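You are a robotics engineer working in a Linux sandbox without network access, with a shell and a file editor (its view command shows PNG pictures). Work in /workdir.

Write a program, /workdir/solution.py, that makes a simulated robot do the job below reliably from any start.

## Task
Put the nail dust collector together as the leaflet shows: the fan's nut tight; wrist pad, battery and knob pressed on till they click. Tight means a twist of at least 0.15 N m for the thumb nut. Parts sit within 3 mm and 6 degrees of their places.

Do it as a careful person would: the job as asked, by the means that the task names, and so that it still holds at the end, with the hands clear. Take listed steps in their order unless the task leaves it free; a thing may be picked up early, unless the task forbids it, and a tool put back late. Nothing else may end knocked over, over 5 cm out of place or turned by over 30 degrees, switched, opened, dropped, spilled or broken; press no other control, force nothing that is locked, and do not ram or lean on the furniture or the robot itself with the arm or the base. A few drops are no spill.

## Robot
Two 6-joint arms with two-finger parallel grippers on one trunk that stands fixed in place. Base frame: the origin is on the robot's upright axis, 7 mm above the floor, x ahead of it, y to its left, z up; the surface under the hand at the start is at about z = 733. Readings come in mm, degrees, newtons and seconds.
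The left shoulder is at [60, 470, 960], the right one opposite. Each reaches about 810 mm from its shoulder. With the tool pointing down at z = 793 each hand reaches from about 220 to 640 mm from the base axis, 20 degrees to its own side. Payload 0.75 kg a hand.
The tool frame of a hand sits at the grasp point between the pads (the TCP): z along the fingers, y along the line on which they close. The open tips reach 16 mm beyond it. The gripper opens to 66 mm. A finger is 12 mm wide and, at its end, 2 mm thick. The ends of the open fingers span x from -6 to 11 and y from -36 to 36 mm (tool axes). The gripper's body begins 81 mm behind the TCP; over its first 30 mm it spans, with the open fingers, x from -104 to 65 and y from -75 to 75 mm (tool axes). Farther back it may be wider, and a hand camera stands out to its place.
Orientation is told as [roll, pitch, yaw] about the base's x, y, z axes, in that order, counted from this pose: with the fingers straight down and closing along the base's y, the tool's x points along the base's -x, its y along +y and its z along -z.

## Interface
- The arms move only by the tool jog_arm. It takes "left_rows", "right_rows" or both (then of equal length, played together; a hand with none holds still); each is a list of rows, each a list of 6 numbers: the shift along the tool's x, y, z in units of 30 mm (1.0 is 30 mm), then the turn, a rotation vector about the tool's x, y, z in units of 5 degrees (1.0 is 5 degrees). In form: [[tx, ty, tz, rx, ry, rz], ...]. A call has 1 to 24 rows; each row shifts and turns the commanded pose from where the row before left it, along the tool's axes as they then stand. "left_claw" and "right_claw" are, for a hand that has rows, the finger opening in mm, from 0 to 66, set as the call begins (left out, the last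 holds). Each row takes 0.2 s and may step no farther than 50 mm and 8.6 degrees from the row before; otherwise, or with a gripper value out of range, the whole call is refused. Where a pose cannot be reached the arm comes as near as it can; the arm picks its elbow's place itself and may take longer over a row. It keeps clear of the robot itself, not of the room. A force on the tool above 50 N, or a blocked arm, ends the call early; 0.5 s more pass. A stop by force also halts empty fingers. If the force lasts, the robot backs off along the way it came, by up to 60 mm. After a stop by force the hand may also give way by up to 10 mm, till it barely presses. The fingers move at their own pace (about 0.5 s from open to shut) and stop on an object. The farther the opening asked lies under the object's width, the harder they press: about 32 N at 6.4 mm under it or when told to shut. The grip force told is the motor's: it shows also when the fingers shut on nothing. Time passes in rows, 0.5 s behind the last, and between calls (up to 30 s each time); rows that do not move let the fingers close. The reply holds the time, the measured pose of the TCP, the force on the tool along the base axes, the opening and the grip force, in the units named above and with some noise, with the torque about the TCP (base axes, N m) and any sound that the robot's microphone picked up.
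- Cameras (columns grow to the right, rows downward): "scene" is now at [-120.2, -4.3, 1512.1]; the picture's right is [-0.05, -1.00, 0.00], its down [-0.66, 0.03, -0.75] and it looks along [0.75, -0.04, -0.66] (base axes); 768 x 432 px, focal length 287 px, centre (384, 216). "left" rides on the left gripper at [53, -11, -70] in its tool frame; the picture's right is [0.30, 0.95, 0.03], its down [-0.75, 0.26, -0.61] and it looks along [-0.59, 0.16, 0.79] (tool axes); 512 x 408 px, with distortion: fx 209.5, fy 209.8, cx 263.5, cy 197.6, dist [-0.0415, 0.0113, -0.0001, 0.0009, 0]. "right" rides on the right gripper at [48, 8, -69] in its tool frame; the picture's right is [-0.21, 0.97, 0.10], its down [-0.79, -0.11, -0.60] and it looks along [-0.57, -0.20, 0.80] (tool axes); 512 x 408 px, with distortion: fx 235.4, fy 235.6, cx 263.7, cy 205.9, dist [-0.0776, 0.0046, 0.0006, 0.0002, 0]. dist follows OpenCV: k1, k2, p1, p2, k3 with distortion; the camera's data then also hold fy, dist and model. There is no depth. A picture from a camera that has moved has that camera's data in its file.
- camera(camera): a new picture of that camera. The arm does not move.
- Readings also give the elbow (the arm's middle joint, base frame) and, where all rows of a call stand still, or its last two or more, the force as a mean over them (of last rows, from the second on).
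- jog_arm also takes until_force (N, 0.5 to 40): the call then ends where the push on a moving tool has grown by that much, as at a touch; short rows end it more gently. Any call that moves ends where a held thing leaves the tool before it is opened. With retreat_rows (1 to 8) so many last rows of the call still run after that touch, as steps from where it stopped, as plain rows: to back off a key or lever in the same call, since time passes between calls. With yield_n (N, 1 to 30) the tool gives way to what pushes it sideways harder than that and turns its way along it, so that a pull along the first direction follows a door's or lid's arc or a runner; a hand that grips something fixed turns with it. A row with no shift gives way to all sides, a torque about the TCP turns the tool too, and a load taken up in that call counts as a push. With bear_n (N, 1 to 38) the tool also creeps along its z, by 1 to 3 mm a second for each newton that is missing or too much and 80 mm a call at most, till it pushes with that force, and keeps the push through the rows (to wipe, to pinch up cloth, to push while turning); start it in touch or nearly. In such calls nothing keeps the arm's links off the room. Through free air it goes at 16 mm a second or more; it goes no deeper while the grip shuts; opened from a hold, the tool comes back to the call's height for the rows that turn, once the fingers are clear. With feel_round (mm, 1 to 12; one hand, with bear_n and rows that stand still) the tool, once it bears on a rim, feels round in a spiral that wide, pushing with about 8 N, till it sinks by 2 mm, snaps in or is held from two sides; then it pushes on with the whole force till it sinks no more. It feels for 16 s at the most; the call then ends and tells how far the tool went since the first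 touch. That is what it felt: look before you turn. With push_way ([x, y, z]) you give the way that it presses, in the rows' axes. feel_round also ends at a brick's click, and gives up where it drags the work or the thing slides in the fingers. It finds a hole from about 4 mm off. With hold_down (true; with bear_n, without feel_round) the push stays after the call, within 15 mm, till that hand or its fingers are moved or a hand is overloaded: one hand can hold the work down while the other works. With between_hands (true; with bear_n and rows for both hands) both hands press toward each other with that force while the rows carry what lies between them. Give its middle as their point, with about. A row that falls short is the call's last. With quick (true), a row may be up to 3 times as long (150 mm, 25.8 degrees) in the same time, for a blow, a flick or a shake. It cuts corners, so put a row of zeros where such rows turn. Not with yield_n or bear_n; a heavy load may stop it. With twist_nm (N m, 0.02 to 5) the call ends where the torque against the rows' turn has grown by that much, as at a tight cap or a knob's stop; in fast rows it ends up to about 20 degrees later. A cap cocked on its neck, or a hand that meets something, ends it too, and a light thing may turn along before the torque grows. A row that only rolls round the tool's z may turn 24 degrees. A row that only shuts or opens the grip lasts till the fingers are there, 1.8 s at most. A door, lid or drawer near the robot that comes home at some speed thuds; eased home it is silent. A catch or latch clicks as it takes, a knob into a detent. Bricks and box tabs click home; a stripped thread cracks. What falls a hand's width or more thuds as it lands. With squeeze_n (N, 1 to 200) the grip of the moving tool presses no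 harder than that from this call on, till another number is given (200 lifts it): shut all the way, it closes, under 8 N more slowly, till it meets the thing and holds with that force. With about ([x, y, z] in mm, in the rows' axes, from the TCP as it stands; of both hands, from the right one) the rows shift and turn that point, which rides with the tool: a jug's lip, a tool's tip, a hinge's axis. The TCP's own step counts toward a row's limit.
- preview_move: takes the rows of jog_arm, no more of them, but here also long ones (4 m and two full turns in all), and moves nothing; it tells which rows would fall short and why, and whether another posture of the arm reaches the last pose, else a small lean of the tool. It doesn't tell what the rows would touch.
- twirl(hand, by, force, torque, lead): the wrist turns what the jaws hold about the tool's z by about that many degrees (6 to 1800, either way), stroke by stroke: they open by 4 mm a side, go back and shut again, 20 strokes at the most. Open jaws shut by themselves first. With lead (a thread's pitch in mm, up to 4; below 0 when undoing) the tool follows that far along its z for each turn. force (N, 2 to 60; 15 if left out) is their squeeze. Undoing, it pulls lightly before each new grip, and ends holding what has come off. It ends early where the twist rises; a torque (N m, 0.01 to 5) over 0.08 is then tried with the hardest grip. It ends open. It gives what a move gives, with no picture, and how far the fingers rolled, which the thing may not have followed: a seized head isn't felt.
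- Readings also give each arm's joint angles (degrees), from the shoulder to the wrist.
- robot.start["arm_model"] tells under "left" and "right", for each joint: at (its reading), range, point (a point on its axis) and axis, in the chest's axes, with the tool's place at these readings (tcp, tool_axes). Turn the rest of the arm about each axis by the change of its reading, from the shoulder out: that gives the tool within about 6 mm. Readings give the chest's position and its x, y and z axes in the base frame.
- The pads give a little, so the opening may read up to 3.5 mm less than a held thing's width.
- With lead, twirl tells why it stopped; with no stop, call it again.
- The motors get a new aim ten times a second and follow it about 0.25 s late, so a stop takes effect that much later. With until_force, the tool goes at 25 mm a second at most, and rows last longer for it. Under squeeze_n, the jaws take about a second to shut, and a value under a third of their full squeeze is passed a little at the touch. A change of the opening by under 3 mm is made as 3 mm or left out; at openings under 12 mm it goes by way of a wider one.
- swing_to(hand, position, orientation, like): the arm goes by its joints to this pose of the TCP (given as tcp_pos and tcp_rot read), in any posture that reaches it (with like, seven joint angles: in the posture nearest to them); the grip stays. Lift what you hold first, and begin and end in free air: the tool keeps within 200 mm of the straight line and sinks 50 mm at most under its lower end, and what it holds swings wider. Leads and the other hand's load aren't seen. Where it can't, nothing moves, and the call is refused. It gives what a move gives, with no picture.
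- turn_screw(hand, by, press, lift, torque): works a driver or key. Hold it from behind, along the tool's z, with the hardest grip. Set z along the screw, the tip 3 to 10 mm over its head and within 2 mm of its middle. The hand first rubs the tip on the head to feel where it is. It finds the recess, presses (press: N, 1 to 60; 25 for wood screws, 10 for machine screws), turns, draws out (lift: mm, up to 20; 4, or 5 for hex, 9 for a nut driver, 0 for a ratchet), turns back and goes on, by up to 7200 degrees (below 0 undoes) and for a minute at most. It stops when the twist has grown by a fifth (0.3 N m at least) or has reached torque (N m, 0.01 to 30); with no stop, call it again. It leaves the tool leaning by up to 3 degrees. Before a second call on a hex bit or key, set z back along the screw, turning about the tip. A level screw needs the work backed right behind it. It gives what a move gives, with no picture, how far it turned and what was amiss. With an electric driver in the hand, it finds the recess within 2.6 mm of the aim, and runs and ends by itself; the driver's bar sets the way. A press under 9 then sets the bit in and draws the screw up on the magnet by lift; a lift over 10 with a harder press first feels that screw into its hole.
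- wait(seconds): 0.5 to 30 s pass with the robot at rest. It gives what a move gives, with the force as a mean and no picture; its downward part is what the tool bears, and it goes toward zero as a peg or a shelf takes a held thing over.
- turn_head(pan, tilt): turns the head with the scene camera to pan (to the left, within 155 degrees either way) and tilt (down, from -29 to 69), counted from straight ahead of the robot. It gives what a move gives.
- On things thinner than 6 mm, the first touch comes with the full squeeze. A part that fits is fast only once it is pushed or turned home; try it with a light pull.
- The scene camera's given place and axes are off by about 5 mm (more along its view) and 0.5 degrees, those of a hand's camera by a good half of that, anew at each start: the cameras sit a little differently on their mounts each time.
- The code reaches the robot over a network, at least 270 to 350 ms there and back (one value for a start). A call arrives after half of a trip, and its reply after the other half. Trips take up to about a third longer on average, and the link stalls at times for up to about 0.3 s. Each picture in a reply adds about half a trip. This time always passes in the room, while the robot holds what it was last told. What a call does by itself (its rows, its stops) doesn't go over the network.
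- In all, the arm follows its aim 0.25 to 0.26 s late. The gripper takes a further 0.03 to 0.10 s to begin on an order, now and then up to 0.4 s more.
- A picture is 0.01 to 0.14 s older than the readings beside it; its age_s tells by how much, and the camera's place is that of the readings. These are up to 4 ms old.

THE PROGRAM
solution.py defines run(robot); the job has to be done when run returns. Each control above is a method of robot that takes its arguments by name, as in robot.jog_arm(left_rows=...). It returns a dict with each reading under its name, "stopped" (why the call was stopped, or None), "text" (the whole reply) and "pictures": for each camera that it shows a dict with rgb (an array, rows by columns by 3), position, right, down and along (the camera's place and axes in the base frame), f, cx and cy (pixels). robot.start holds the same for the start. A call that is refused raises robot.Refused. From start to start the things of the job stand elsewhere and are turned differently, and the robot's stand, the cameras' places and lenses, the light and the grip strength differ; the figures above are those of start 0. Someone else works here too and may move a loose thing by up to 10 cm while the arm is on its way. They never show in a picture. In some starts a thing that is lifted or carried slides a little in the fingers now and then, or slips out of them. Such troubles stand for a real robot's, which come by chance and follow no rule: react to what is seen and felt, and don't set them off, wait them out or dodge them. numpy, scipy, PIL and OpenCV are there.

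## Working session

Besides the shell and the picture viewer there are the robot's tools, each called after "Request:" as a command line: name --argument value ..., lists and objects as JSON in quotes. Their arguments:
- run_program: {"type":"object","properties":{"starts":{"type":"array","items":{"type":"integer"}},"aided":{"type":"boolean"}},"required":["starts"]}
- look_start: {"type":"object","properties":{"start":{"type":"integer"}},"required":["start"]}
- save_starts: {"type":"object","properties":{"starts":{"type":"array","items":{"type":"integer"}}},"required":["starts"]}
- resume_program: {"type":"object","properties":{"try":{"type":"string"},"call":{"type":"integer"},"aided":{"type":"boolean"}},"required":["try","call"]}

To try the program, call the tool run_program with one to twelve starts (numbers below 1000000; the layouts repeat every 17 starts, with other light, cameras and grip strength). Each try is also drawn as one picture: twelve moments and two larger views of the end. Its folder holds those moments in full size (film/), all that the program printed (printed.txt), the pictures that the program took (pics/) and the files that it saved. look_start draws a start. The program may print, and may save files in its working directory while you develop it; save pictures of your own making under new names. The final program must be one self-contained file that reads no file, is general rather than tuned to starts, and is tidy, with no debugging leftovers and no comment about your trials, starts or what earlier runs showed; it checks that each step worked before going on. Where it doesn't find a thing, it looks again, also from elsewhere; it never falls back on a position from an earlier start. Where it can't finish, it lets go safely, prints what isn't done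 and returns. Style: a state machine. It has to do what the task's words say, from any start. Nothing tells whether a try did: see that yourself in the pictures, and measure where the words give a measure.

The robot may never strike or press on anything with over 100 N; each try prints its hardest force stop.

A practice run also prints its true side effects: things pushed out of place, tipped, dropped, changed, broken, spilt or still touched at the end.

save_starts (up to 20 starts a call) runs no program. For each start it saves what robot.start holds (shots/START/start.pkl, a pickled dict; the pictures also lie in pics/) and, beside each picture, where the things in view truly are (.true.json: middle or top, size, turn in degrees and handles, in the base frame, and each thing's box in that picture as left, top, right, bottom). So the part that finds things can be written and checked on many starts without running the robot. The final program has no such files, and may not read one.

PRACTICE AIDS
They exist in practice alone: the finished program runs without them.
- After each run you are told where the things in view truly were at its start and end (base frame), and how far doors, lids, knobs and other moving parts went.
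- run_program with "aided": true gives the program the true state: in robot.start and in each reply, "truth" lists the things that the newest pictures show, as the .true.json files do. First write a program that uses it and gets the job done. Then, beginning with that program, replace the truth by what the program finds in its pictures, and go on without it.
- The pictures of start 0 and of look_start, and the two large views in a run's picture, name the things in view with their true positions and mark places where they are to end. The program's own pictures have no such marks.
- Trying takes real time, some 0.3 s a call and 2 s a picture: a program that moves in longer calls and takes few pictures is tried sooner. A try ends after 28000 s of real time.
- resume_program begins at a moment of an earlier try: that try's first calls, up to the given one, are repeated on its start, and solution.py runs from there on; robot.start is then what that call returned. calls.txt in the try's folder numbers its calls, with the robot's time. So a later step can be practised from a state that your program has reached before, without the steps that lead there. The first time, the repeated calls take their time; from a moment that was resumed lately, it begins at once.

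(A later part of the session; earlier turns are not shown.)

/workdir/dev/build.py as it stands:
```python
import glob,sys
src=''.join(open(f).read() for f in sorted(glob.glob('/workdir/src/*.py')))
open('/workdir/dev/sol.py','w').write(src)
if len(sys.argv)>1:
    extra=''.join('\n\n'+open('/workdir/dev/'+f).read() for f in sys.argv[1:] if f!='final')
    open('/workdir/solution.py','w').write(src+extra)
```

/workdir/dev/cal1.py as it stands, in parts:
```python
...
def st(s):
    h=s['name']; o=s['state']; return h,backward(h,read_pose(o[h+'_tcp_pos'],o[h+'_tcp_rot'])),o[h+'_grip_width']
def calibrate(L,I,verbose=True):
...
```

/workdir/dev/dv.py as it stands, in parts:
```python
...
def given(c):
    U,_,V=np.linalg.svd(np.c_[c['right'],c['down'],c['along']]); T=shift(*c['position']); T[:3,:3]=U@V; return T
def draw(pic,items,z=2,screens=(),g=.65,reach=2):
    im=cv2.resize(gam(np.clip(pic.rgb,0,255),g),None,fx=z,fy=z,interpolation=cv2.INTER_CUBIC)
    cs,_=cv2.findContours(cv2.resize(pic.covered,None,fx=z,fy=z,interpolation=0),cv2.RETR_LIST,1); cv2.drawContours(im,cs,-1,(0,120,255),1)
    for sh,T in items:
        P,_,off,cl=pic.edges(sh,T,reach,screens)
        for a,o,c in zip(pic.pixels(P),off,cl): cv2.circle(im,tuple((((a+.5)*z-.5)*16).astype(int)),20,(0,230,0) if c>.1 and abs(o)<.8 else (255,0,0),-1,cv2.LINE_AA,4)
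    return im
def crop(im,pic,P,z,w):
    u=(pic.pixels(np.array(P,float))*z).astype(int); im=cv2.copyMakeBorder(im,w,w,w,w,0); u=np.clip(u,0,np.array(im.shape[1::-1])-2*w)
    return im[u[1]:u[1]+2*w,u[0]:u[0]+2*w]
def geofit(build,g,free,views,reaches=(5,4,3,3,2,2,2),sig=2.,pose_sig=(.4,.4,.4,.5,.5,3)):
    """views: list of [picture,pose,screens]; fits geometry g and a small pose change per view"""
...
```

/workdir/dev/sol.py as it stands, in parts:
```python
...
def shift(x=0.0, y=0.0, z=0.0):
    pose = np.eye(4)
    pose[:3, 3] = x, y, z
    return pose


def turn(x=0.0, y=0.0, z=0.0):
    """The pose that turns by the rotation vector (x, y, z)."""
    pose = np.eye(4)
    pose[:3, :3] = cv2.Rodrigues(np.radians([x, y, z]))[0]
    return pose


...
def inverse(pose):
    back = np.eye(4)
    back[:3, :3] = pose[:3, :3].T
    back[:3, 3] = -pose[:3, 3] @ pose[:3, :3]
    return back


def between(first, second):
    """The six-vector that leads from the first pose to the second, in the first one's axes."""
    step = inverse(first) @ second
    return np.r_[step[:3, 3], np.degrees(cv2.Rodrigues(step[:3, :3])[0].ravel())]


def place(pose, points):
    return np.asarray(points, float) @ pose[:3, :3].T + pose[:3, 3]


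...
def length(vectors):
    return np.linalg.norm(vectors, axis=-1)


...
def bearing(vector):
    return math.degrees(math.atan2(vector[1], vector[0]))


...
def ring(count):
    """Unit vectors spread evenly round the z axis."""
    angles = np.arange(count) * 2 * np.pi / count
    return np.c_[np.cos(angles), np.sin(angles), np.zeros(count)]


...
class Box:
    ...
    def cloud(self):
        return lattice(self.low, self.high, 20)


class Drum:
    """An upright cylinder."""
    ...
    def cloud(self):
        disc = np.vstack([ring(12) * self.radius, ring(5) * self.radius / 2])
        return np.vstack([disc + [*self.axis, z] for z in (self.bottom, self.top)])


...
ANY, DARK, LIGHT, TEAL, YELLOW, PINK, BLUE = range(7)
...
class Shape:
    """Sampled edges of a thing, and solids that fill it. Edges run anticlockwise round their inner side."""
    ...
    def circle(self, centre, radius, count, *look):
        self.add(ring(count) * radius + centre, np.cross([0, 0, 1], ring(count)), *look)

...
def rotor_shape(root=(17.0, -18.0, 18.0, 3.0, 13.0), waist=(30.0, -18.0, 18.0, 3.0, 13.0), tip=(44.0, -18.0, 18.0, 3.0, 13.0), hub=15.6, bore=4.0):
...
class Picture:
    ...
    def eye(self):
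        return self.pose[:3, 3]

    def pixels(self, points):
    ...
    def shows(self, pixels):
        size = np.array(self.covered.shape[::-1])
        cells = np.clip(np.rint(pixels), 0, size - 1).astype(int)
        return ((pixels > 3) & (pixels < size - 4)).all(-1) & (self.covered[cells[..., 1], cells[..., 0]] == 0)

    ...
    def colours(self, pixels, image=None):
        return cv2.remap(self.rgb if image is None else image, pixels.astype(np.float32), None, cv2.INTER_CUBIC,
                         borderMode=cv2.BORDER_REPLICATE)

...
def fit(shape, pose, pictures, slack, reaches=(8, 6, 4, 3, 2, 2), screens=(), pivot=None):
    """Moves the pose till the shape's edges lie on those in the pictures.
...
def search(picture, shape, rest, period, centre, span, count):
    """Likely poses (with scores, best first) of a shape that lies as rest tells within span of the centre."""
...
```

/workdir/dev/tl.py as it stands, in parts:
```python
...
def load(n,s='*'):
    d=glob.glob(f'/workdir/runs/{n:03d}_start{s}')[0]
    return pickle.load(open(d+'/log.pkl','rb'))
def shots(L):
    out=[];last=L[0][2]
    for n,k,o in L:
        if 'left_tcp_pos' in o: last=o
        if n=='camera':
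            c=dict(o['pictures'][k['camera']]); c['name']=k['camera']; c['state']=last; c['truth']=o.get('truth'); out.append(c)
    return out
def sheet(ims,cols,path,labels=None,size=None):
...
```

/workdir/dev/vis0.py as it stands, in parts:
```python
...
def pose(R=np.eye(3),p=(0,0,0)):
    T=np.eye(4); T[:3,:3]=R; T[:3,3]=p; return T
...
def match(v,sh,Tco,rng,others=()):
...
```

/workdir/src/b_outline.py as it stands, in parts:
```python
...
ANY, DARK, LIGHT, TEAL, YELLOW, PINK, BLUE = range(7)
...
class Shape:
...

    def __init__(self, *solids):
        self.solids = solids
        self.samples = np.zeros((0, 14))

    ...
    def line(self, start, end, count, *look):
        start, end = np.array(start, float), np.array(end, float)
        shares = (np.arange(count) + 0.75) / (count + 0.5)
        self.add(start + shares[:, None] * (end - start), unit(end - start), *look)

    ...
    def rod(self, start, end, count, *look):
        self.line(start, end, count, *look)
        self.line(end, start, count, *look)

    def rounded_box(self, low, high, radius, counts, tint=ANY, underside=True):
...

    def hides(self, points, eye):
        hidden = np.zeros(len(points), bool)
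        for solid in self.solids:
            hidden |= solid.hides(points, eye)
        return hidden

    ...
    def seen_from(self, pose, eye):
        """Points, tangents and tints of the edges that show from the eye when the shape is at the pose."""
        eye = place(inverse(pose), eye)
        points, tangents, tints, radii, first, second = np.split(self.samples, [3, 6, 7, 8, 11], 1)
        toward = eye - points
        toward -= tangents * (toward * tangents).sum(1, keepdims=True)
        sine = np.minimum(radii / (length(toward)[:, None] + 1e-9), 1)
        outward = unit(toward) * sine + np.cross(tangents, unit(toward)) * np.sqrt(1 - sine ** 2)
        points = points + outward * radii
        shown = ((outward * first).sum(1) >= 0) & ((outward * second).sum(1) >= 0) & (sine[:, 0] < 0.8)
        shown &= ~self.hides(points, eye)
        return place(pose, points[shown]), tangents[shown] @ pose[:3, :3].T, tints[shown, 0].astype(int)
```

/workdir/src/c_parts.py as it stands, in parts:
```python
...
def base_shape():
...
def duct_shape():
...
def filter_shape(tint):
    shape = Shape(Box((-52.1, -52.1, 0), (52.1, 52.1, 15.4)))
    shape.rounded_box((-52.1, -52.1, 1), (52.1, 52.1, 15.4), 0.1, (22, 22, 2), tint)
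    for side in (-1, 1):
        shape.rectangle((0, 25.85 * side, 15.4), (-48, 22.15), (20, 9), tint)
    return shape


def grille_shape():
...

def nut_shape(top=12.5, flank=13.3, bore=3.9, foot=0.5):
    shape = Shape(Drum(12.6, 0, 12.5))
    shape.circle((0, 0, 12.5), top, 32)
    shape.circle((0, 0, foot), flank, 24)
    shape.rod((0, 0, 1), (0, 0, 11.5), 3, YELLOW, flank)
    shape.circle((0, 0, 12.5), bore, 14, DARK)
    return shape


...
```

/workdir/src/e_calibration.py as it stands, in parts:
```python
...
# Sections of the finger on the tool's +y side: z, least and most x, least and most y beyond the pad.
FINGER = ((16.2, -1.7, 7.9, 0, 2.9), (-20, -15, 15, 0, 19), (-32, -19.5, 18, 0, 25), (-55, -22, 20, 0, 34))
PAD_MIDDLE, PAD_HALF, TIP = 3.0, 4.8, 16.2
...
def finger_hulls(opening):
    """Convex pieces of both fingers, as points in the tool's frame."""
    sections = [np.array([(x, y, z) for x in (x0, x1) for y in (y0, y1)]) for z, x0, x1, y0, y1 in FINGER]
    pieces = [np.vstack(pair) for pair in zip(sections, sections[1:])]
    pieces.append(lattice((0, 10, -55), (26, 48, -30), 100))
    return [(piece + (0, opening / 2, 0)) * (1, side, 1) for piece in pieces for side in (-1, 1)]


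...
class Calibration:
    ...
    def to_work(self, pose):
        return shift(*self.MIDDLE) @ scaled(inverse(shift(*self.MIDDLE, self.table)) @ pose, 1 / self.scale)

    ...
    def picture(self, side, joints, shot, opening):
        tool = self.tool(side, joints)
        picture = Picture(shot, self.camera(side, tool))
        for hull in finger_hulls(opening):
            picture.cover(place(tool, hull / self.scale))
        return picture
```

View /workdir/pics/a.png

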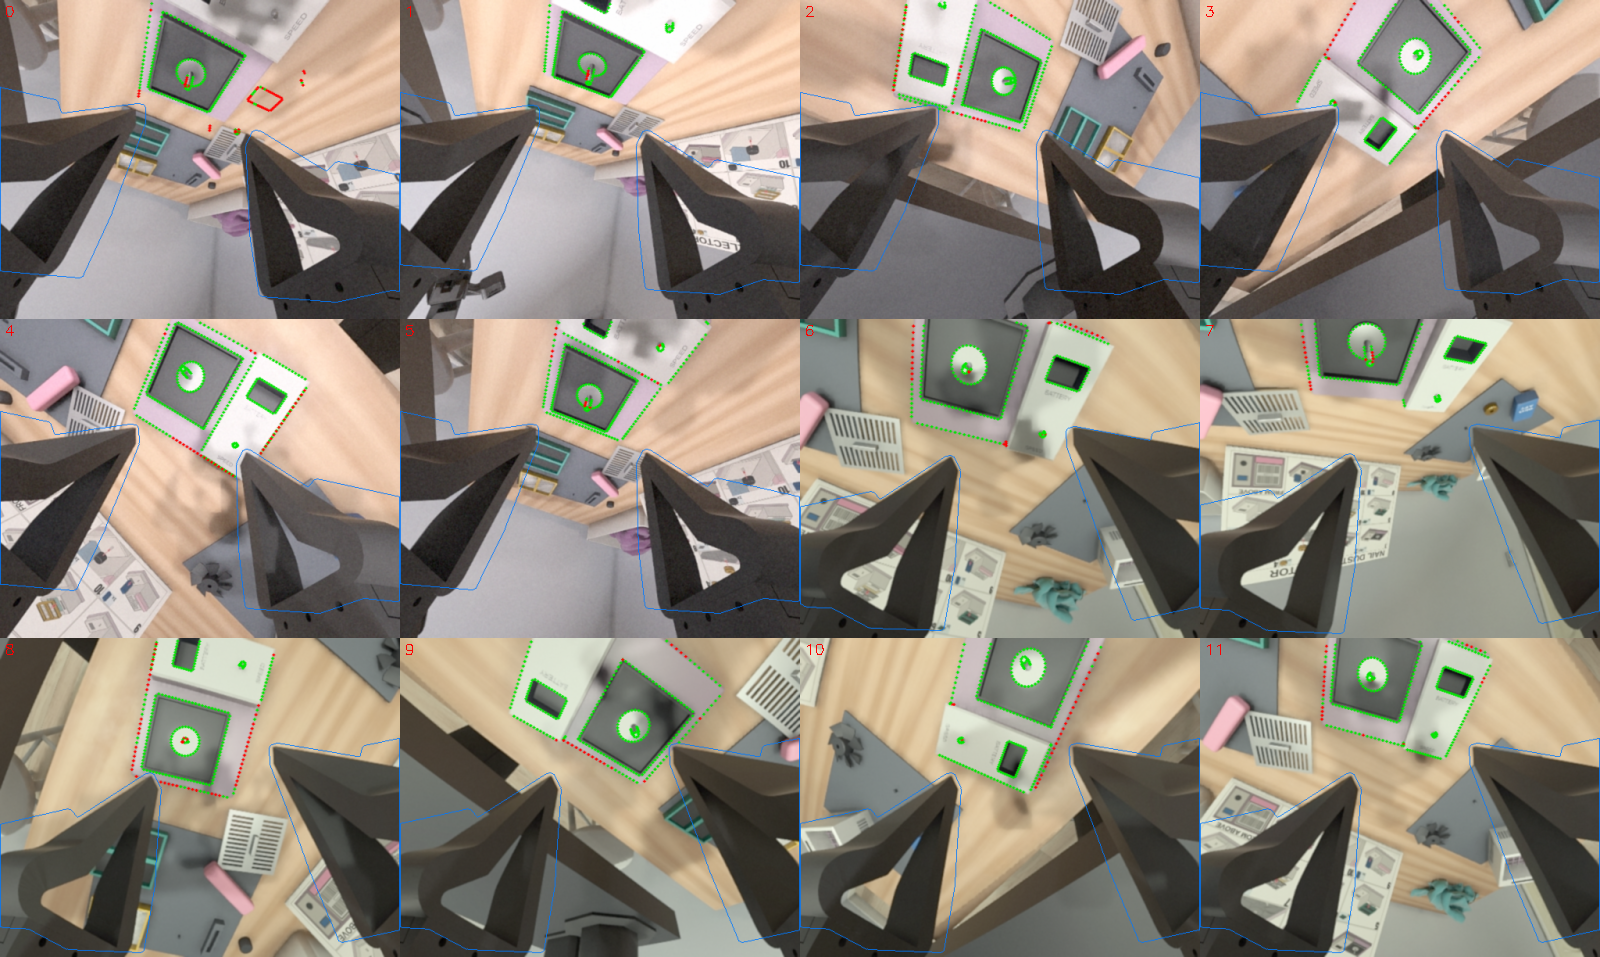

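```bash
cd /workdir/dev; sed -i 's/(-20, -15, 15, 0, 19), (-32, -19.5, 18, 0, 25), (-55, -22, 20, 0, 34))/(-20, -15, 15, 3, 19), (-32, -19.5, 18, 4.5, 25), (-64, -22, 19, 5, 36))/; s/lattice((0, 10, -55), (26, 48, -30), 100)/lattice((0, 10, -55), (22, 44, -31), 100)/' ../src/e_calibration.py; python build.py
cat > rot1.py <<'E'
from cal1 import *
L=load(3); S=shots(L); c,_=calibrate(L,[3,2,4,5,6,1,29,30,31,32,33,34],False); pickle.dump(c,open('cal3.pkl','wb'))
def pic(i): h,q,w=st(S[i]); return c.picture(h,q,S[i],w)
I=(7,8,9,10,11,12); pics=[pic(i) for i in I]
for i in I: print([(t['centre'],t['yaw'],t['tilt'],t['foot_top_z']) for t in S[i]['truth'] if 'rotor' in t['name']])
t=[t for t in S[9]['truth'] if 'rotor' in t['name']][0]
hub=Shape(Drum(16.3,0,19.2)); hub.circle((0,0,19.2),15.6,32); hub.circle((0,0,19.2),4,20,DARK)
T=search(pics[2],hub,np.eye(4),0,c.to_work(shift(*t['centre']))[:3,3],25,1)[0][1]
f=fit(hub,T@turn(z=t['yaw']),pics,(5,5,5,.1,.1,.01)); T=f.pose; print(f.share,T[:3,3]); pickle.dump(T,open('rotT.pkl','wb'))
ims=[]
for z in (3,13):
  for p in pics:
    g=np.stack(np.meshgrid(np.arange(-52,52,.4),np.arange(52,-52,-.4),[z]),-1)[:,:,0]
    ims.append(gam(np.clip(p.colours(p.pixels(place(T,g))),0,255),.55))
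sheet(ims,len(I),'a.png')
E
python rot1.py
```

```text
0.9663461538461539 [746.0, 798.0] 0.9644295130651368 747.8579209010528
[([578.0, 143.0, 761.0], 144.0, 0, [752.0, 770.0])]
[([578.0, 143.0, 761.0], 144.0, 0, [752.0, 770.0])]
[([578.0, 143.0, 761.0], 144.0, 0, [752.0, 770.0])]
[([578.0, 143.0, 761.0], 144.0, 0, [752.0, 770.0])]
[([578.0, 143.0, 761.0], 144.0, 0, [752.0, 770.0])]
[([578.0, 143.0, 761.0], 144.0, 0, [752.0, 770.0])]
0.5801282051282052 [590.13 150.15   5.15]
```

View /workdir/pics/a.png

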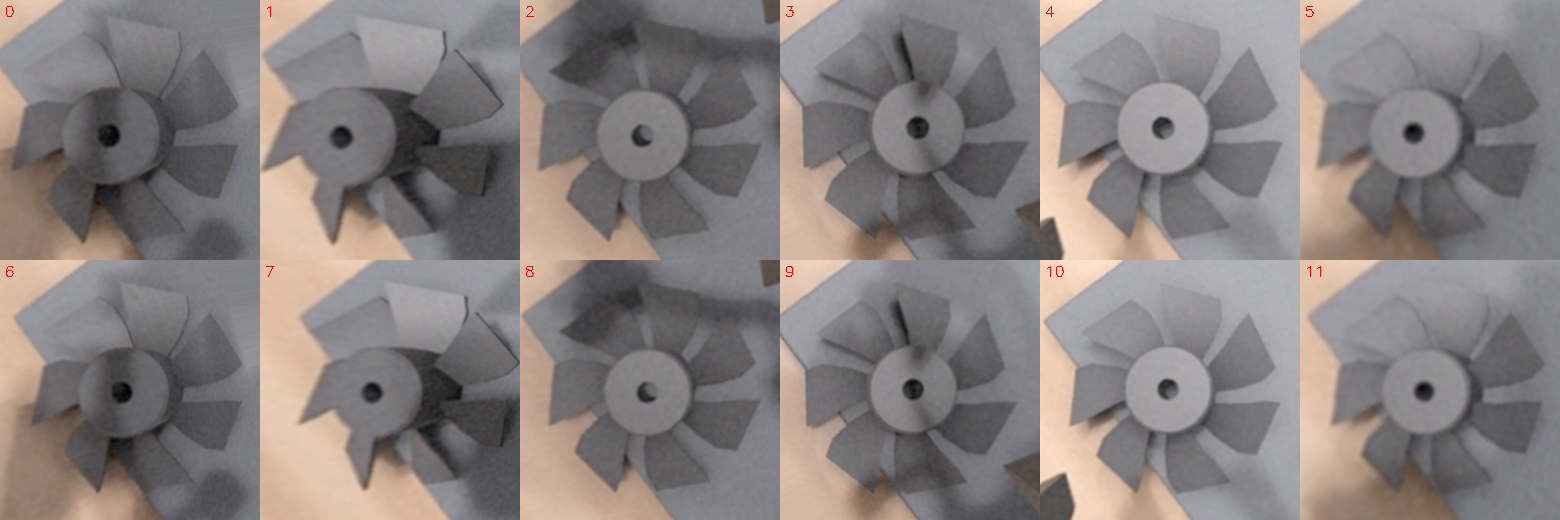

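```bash
cd /workdir/dev; cat > rot2.py <<'E'
from cal1 import *
L=load(3); S=shots(L); c=pickle.load(open('cal3.pkl','rb')); T=pickle.load(open('rotT.pkl','rb'))
def pic(i): h,q,w=st(S[i]); return c.picture(h,q,S[i],w)
def b(a0,b0,l0,h0,a1,b1,l1,h1,r2,a2,b2,l2,h2,hub,bore): return rotor_shape((17,a0,b0,l0,h0),(32,a1,b1,l1,h1),(r2,a2,b2,l2,h2),hub,bore)
g=dict(a0=3,b0=46,l0=1,h0=11,a1=4,b1=45,l1=2,h1=10,r2=44.3,a2=12,b2=46,l2=3,h2=8,hub=15.8,bore=4)
V=[[pic(i),T,()] for i in (7,8,9,10,11,12)]
g=geofit(b,g,list(g),V,sig=3,pose_sig=(.4,.4,.4,.2,.2,.2)); ims=[crop(draw(p,[(b(**g),T)],2),p,T[:3,3],2,150) for p,T,_ in V[:5]]
def tr(i,k): return [t for t in S[i]['truth'] if k in t['name'].split()]
for k,build,g,free in (('nut',nut_shape,dict(top=12.5,flank=13.3,bore=3.9,foot=.5),None),('knob',knob_shape,dict(top=13.4,flank=13.4,foot=1,high=17),None),('pad',pad_shape,dict(a=57.6,b=13.3,z0=11,r=6),None),('battery',battery_shape,dict(a=19.2,b=11.6,r=2.3),None)):
    I=[i for i in range(1,len(S)) if tr(i,k)]; t=tr(I[-1],k)[0]; I=[i for i in I if tr(i,k)[0]['centre']==t['centre']]
    P=c.to_work(shift(*t['centre']))[:3,3]; ps=[pic(i) for i in I]; ps=sorted([p for p in ps if p.shows(p.pixels(P+ring(6)*15)).all() and length(p.eye-P)<250],key=lambda p:length(p.eye-P))[:7]
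    sh=build(**g); rest=shift(0,-33.7,11.6)@turn(x=-90) if k=='battery' else np.eye(4)
    C=search(ps[0],sh,rest,0 if k in('nut','knob') else 180,P,110,4); print(k,len(ps),[(round(a,2),(T[:2,3]-P[:2]).round()) for a,T in C],t['foot_top_z'],t['tilt'],t['size'])
    f=fit(sh,C[0][1],ps[:1],(5,5,3,1,1,5)); f=fit(sh,f.pose,ps,(5,5,5,4,4,5)); print(f.share,between(np.eye(4),f.pose@inverse(rest)))
    V=[[p,f.pose,()] for p in ps]; g=geofit(build,g,list(g),V,pose_sig=(.4,.4,.4,.5,.5,.5)); w=140 if k in('pad','battery') else 100; z=2 if w==140 else 3
    ims+=[crop(draw(p,[(build(**g),T)],z),p,place(T,sh.cloud().mean(0)),z,w) for p,T,_ in (V*2)[:5 if w==100 else 2]]
sheet(ims,5,'a.png',None,(280,280))
E
python rot2.py
```

```text
[0.67 0.78 0.83 0.82 0.87 0.83] a0=3.0, b0=46.9, l0=1.0, h0=14.1, a1=4.0, b1=43.4, l1=2.0, h1=10.5, r2=44.7, a2=12.3, b2=45.9, l2=1.2, h2=10.2, hub=16.2, bore=4.0
nut 7 [(0.83, array([9., 1.])), (0.39, array([  3., -16.])), (0.37, array([19., 53.])), (0.3, array([ 40., -29.]))] [752.0, 764.0] 0 [26.0, 26.0, 12.0]
0.7843137254901961 [382.23 133.58   5.19  -0.2    0.17   0.  ]
[0.77 0.83 0.85 0.97 0.81 0.97 0.92] top=12.4, flank=13.3, bore=3.9, foot=1.0
knob 6 [(0.77, array([6., 4.])), (0.39, array([18., -1.])), (0.29, array([-25., -51.])), (0.25, array([-10.,  36.]))] [746.0, 763.0] 0 [26.0, 26.0, 17.0]
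0.786144578313253 [ 683.12 -417.87   -1.17   -0.07   -1.78   -0.  ]
[0.77 0.76 0.82 0.77 0.98 0.81] top=13.5, flank=13.5, foot=1.4, high=16.7
pad 7 [(0.89, array([13.,  0.])), (0.75, array([30., -4.])), (0.65, array([-4.,  6.])), (0.64, array([ 47., -11.]))] [752.0, 782.0] 0 [112.0, 26.0, 31.0]
0.8658823529411764 [ 561.15 -307.69    5.16    0.2     0.2   160.96]
[0.92 0.78 0.96 0.72 0.75 0.97 0.96] a=57.6, b=13.3, z0=10.9, r=6.0
battery 7 [(0.89, array([28., 29.])), (0.55, array([ 57., -11.])), (0.49, array([ 37., -40.])), (0.49, array([39., 47.]))] [751.0, 775.0] 91 [37.0, 22.0, 65.0]
0.6613272311212814 [343.78 190.59   4.47   0.04  -2.72 147.94]
[0.86 0.85 0.88 0.98 0.91 0.91 0.85] a=18.5, b=11.9, r=1.5
```

View /workdir/pics/a.png

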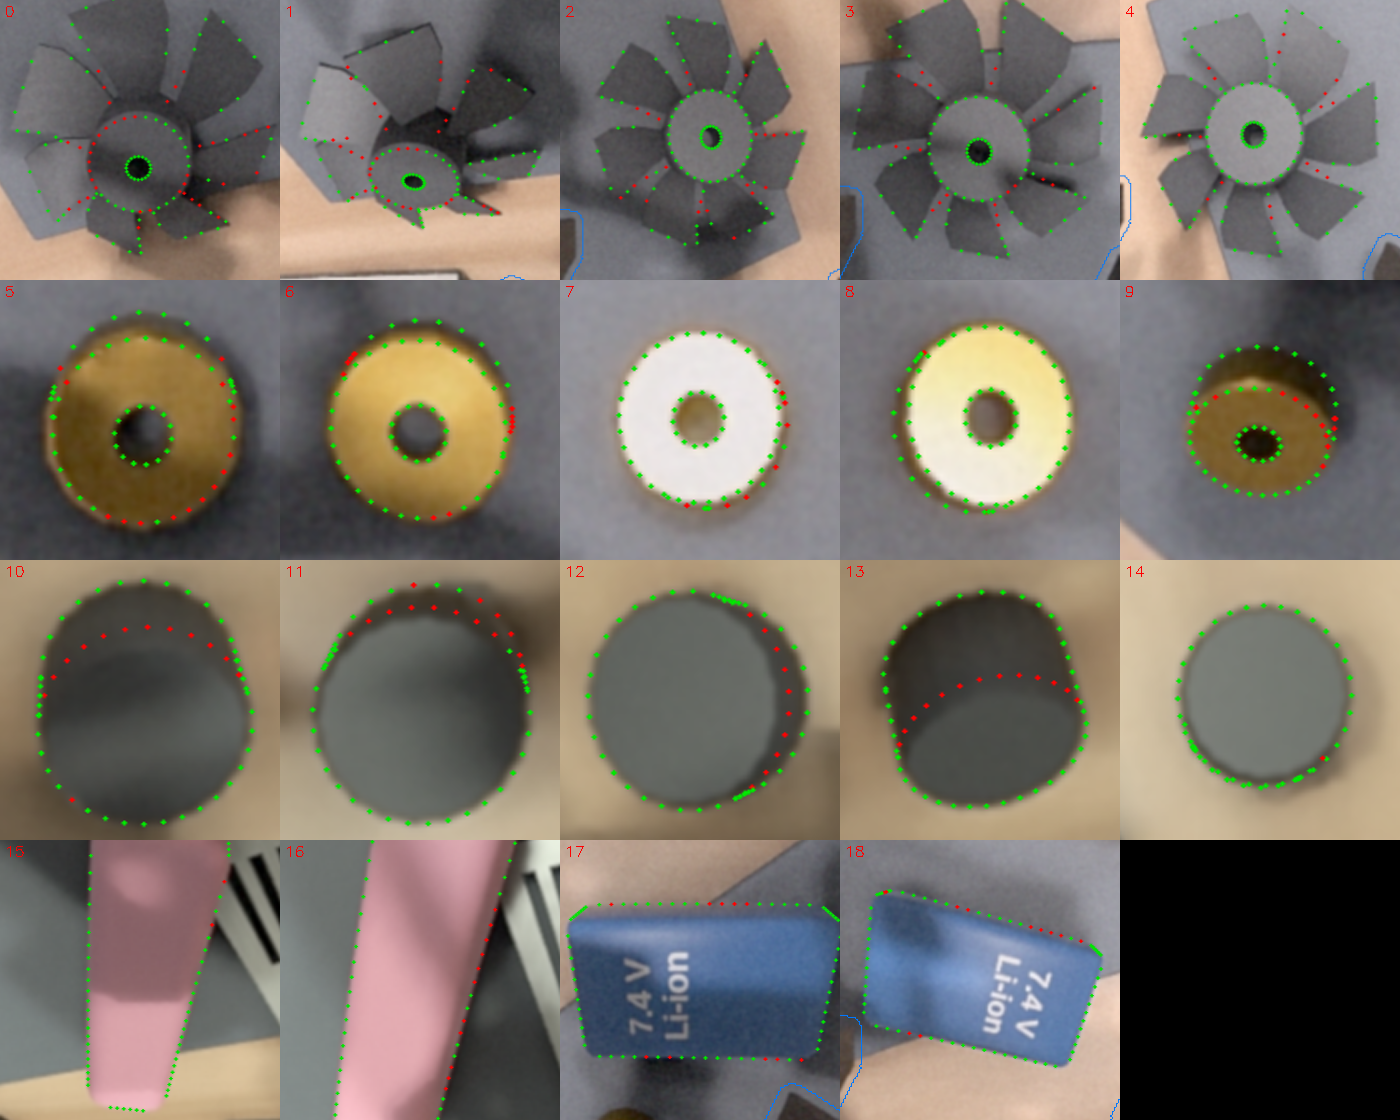

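```bash
cd /workdir/dev; cat > ed.py <<'E'
import re
def sub(f,a,b,n=1):
    p='/workdir/src/'+f; s=open(p).read(); assert s.count(a)==n,(f,a[:60],s.count(a)); open(p,'w').write(s.replace(a,b))
def redef(f,new):
    """replaces the def/class of the same name and indent"""
    p='/workdir/src/'+f; s=open(p).read(); new=new.strip('\n'); ind,kind,name=re.match(r'( *)(def|class) (\w+)',new).groups()
    m=re.findall(rf'^{ind}{kind} {name}\b.*\n(?:(?:\n)*{ind} +.*\n)*',s,re.M); assert len(m)==1,(name,len(m)); open(p,'w').write(s.replace(m[0],new+'\n'))
def drop(f,name,ind=''):
    p='/workdir/src/'+f; s=open(p).read(); m=re.findall(rf'^{ind}(?:def|class) {name}\b.*\n(?:(?:\n)*{ind} +.*\n)*\n*',s,re.M); assert len(m)==1,(name,len(m)); open(p,'w').write(s.replace(m[0],''))
E
python - <<'E'
from ed import *
sub('b_outline.py','''    def __init__(self, *solids):
        self.solids = solids
''','''    def __init__(self, *solids, envelopes=()):
        self.opaque, self.solids = solids, solids + envelopes
''')
sub('b_outline.py','''        shown &= ~self.hides(points, eye)
''','''        for solid in self.opaque:
            shown &= ~solid.hides(points, eye)
''')
redef('b_outline.py','''
    def hides(self, points, eye):
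        return np.any([solid.hides(points, eye) for solid in self.solids], 0)
''')
redef('c_parts.py','''
def rotor_shape():
    shape = Shape(Drum(16.3, 0, 19.2), envelopes=(Drum(44.7, 1, 10),))
    shape.circle((0, 0, 19.2), 16.2, 32)
    shape.circle((0, 0, 19.2), 4, 24, DARK)
    blade = ((17, 3, 1.2), (32, 4, 1.2), (44.7, 12.3, 1.2), (44.7, 45.9, 10.2), (32, 43.4, 10.4), (17, 45, 10.8))
    for yaw in np.arange(7) * 360 / 7:
        corners = [place(turn(z=yaw + angle), (radius, 0, z)) for radius, angle, z in blade]
        for start, end, count in zip(corners, corners[1:], (2, 3, 5, 3, 2)):
            shape.line(start, end, count)
    return shape
''')
redef('c_parts.py','''
def nut_shape():
    shape = wheel_shape(12.5, YELLOW)
    shape.circle((0, 0, 12.5), 3.9, 16, DARK)
    return shape
''')
drop('c_parts.py','knob_shape')
sub('c_parts.py','def nut_shape','''def wheel_shape(height, tint):
    """A cylinder with chamfered ends."""
    shape = Shape(Drum(13.3, 1, height - 1), Drum(12.3, 0, height))
    shape.circle((0, 0, height), 12.3, 20)
    shape.circle((0, 0, height - 1.1), 13.4, 28, tint, 0, np.c_[ring(28) * 0 + (0, 0, 1), ring(28) - (0, 0, 1)])
    shape.circle((0, 0, 1.1), 13.4, 28, tint)
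    shape.rod((0, 0, 1), (0, 0, height - 1), 4, tint, 13.4)
    return shape


def nut_shape''')
redef('c_parts.py','''
def pad_shape():
    shape = Shape(Box((-55.8, -11.5, 12.8), (55.8, 11.5, 30.2)), Box((-30, -4.3, 0), (30, 4.3, 12)))
    shape.rounded_box((-57.6, -13.3, 11), (57.6, 13.3, 32), 6, (18, 9, 5), PINK)
    return shape
''')
redef('c_parts.py','''
def battery_shape():
    shape = Shape(Box((-18.3, -10.8, 0.7), (18.3, 10.8, 66.7)))
    shape.rounded_box((-19, -11.6, 0), (19, 11.6, 67.5), 2.5, (12, 7, 18), BLUE)
    return shape
''')
E
python build.py; cat > sc1.py <<'E'
from dv import *
import json,time
SH=dict(base=(base_shape(),360),rotor=(rotor_shape(),360/7),nut=(nut_shape(),0),duct=(duct_shape(),360),teal=(filter_shape(TEAL),180),yellow=(filter_shape(YELLOW),180),grille=(grille_shape(),180),pad=(pad_shape(),180),battery=(battery_shape(),180),knob=(wheel_shape(17.4,DARK),0))
def cases():
    for s in range(20):
        st=pickle.load(open(f'../shots/{s}/start.pkl','rb')); t=json.load(open(glob.glob(f'../shots/{s}/pics/*scene.true.json')[0])); yield s,st['pictures']['scene'],(t.get('things',t) if isinstance(t,dict) else t)
if __name__=='__main__':
  print('   '+''.join('%-16s'%k for k in SH))
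  for s,shot,T in cases():
    b=[t for t in T if 'base' in t['name']]; z=min(t['foot_top_z'][0] for t in T if 'foot_top_z' in t); p=Picture(shot,shift(z=-z)@given(shot)); out='%2d '%s; t0=time.time()
    for k,(sh,per) in SH.items():
        t=[t for t in T if k in t['name'].split() and 'board' not in t['name']]
        if not t: out+=' '*16; continue
        t=t[0]; rest=shift(0,-33.7,11.6)@turn(x=-90) if k=='battery' else np.eye(4)
        C=sorted([c for y in (-380,0,380) for c in search(p,sh,rest,per,(520,y),(270,200),4)],key=lambda c:-c[0])
        d=[length(P[:2,3]-(P[:3,:3]@rest[:3,:3].T@rest[:3,3])[:2]-t['centre'][:2]) for _,P in C]; r=[i for i,x in enumerate(d) if x<24]; w=[C[i][0] for i,x in enumerate(d) if x>60]
        dy=0 if per<100 or not r else abs((bearing(C[r[0]][1][:,0])-t['yaw']+per/2)%per-per/2)
        out+='%-16s'%('%s %2d/%2d %s'%(r[0] if r else 'X',100*C[r[0]][0] if r else 0,100*w[0],'y%d'%dy if dy>12 else ''))
    print(out,'%.1f'%(time.time()-t0))
E
python sc1.py
```

```text
   base            rotor           nut             duct            teal            yellow          grille          pad             battery         knob            
 0 0 66/47         0 43/29         0 82/48         0 70/37         0 64/22         0 76/27         X  0/50         0 76/60         0 91/48         X  0/81          2.8
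 1 0 73/53         0 35/32         0 80/47         0 43/32         0 49/18         0 72/17         2 35/45         0 86/59         0 84/53         0 80/77          2.6
 2 0 68/51         0 49/30         0 84/50         0 53/40         0 51/17         0 77/19         0 43/42         0 67/63         0 87/52         0 87/65          2.7
 3 0 58/40         0 55/28         0 90/51         0 48/36         0 42/21         0 48/20         0 54/52         2 56/58         0 87/47         1 72/83          3.1
 4 0 74/57         0 43/28         0 82/55         0 67/34         0 51/33         0 73/49         4 33/44         0 81/65         0 89/53         0 77/69          2.8
 5 0 64/59         0 47/28         0 88/46         5 26/34 y88     0 48/17         0 58/17         4 28/49         0 77/68         1 91/91         0 82/73          2.9
 6 0 69/42         1 29/36         0 79/48         1 34/34         0 40/32         0 58/16         3 33/45         0 81/61         0 90/55         0 79/69          2.7
 7 0 71/54         0 39/29         0 85/47         0 64/33         0 47/33         0 57/16         3 32/47         X  0/62         0 83/50         0 80/68          2.9
 8 0 70/45         0 41/26         0 78/51         X  0/30         0 61/14         0 77/18         1 48/48         4 48/59         0 83/82         0 80/74          2.7
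 9 0 75/57         0 55/29         0 85/48         0 53/31         0 69/23         0 69/21         0 57/47         0 69/62         1 86/87         0 68/66          3.1
10 0 75/50         2 24/26         0 82/48         1 35/36         0 54/17         0 79/21         2 42/51         0 85/64         0 86/54         0 75/59          2.7
11 0 71/44         0 50/28         0 86/50         0 39/30         0 46/18         0 77/19         6 26/47 y65     0 70/52         0 86/59         0 81/77          3.0
12 0 72/49         0 50/27         0 79/47         0 39/31         0 52/18         0 81/25         3 32/47         0 68/66         0 84/54         0 79/66          2.8
13 0 64/49         0 55/30         0 81/49         0 54/41         0 65/46         0 76/52         2 40/42         5 62/68         0 78/60         0 77/75          2.6
14 0 81/59         0 47/31         0 82/46         0 65/37         0 65/21         0 72/22         0 67/49         0 85/66         0 90/90         0 70/65          2.8
15 0 68/51         0 60/29         0 89/45         0 50/33         0 49/18         0 59/19         0 55/46         0 86/61         0 90/87         0 80/77          2.9
16 0 79/46         0 32/30         0 81/54         0 36/32         0 47/15         0 63/22         0 47/44         0 88/67         0 89/51         1 72/81          2.8
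17 0 59/45         0 54/28         0 86/47         0 67/34         0 77/25         0 84/31         4 30/49         0 82/67         0 91/56         0 83/79          2.9
18 0 74/54         0 50/27         0 84/48         0 42/34         0 59/19         0 81/20         3 36/46         0 69/61         0 90/52         0 85/68          2.9
19 0 68/46         0 49/30         0 85/55         0 48/33         0 44/16         0 72/41         1 39/47         0 75/59         0 88/52         0 82/69          2.3
```

```bash
cd /workdir/dev; cat > lf1.py <<'E'
from sc1 import *
def leaf(a,y0,y1,z0,z1):
    s=Shape(); c=[(-a,y0,z0),(a,y0,z0),(a,y1,z1),(-a,y1,z1)]
    for i in range(4): s.line(c[i],c[(i+1)%4],30,ANY)
    return s
g=dict(a=210,y0=-96,y1=0,z0=0,z1=265); V=[]
for s,shot,T in cases():
    t=[t for t in T if t['name']=='leaflet']
    if t: t=t[0]; print(s,t['centre'],t['size'],t['yaw']); V.append([Picture(shot,shift(z=-t['foot_top_z'][0])@given(shot)),shift(*t['centre'][:2])@turn(z=t['yaw']),()])
g=geofit(leaf,g,['y0','y1','a','z0'],V,(8,8,6,4,3,2),20,(5,5,5,.3,.3,.5))
ims=[crop(draw(p,[(leaf(**g),T)],2,g=1),p,T[:3,3]+[0,0,130],2,170) for p,T,_ in V[:4]]
for p,T,_ in V[:4]:
    u,v=np.meshgrid(np.linspace(-g['a'],g['a'],340),np.linspace(1,0,340)); ims.append(np.clip(p.colours(p.pixels(place(T,np.stack([u,g['y0']+v*(g['y1']-g['y0']),v*265],-1)))),0,255).astype(np.uint8))
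sheet(ims,4,'a.png')
E
python lf1.py
```

```text
3 [715.0, -21.0, 877.0] [420.0, 193.0, 265.0] -84.0
9 [690.0, 127.0, 874.0] [420.0, 193.0, 265.0] -81.0
13 [713.0, -16.0, 875.0] [420.0, 193.0, 265.0] -86.0
14 [737.0, -158.0, 875.0] [420.0, 193.0, 265.0] -95.0
15 [719.0, -42.0, 869.0] [420.0, 193.0, 265.0] -94.0
[0.62 0.62 0.63 0.82 0.57] a=205.9, y0=-111.6, y1=7.4, z0=23.6, z1=265.0
```

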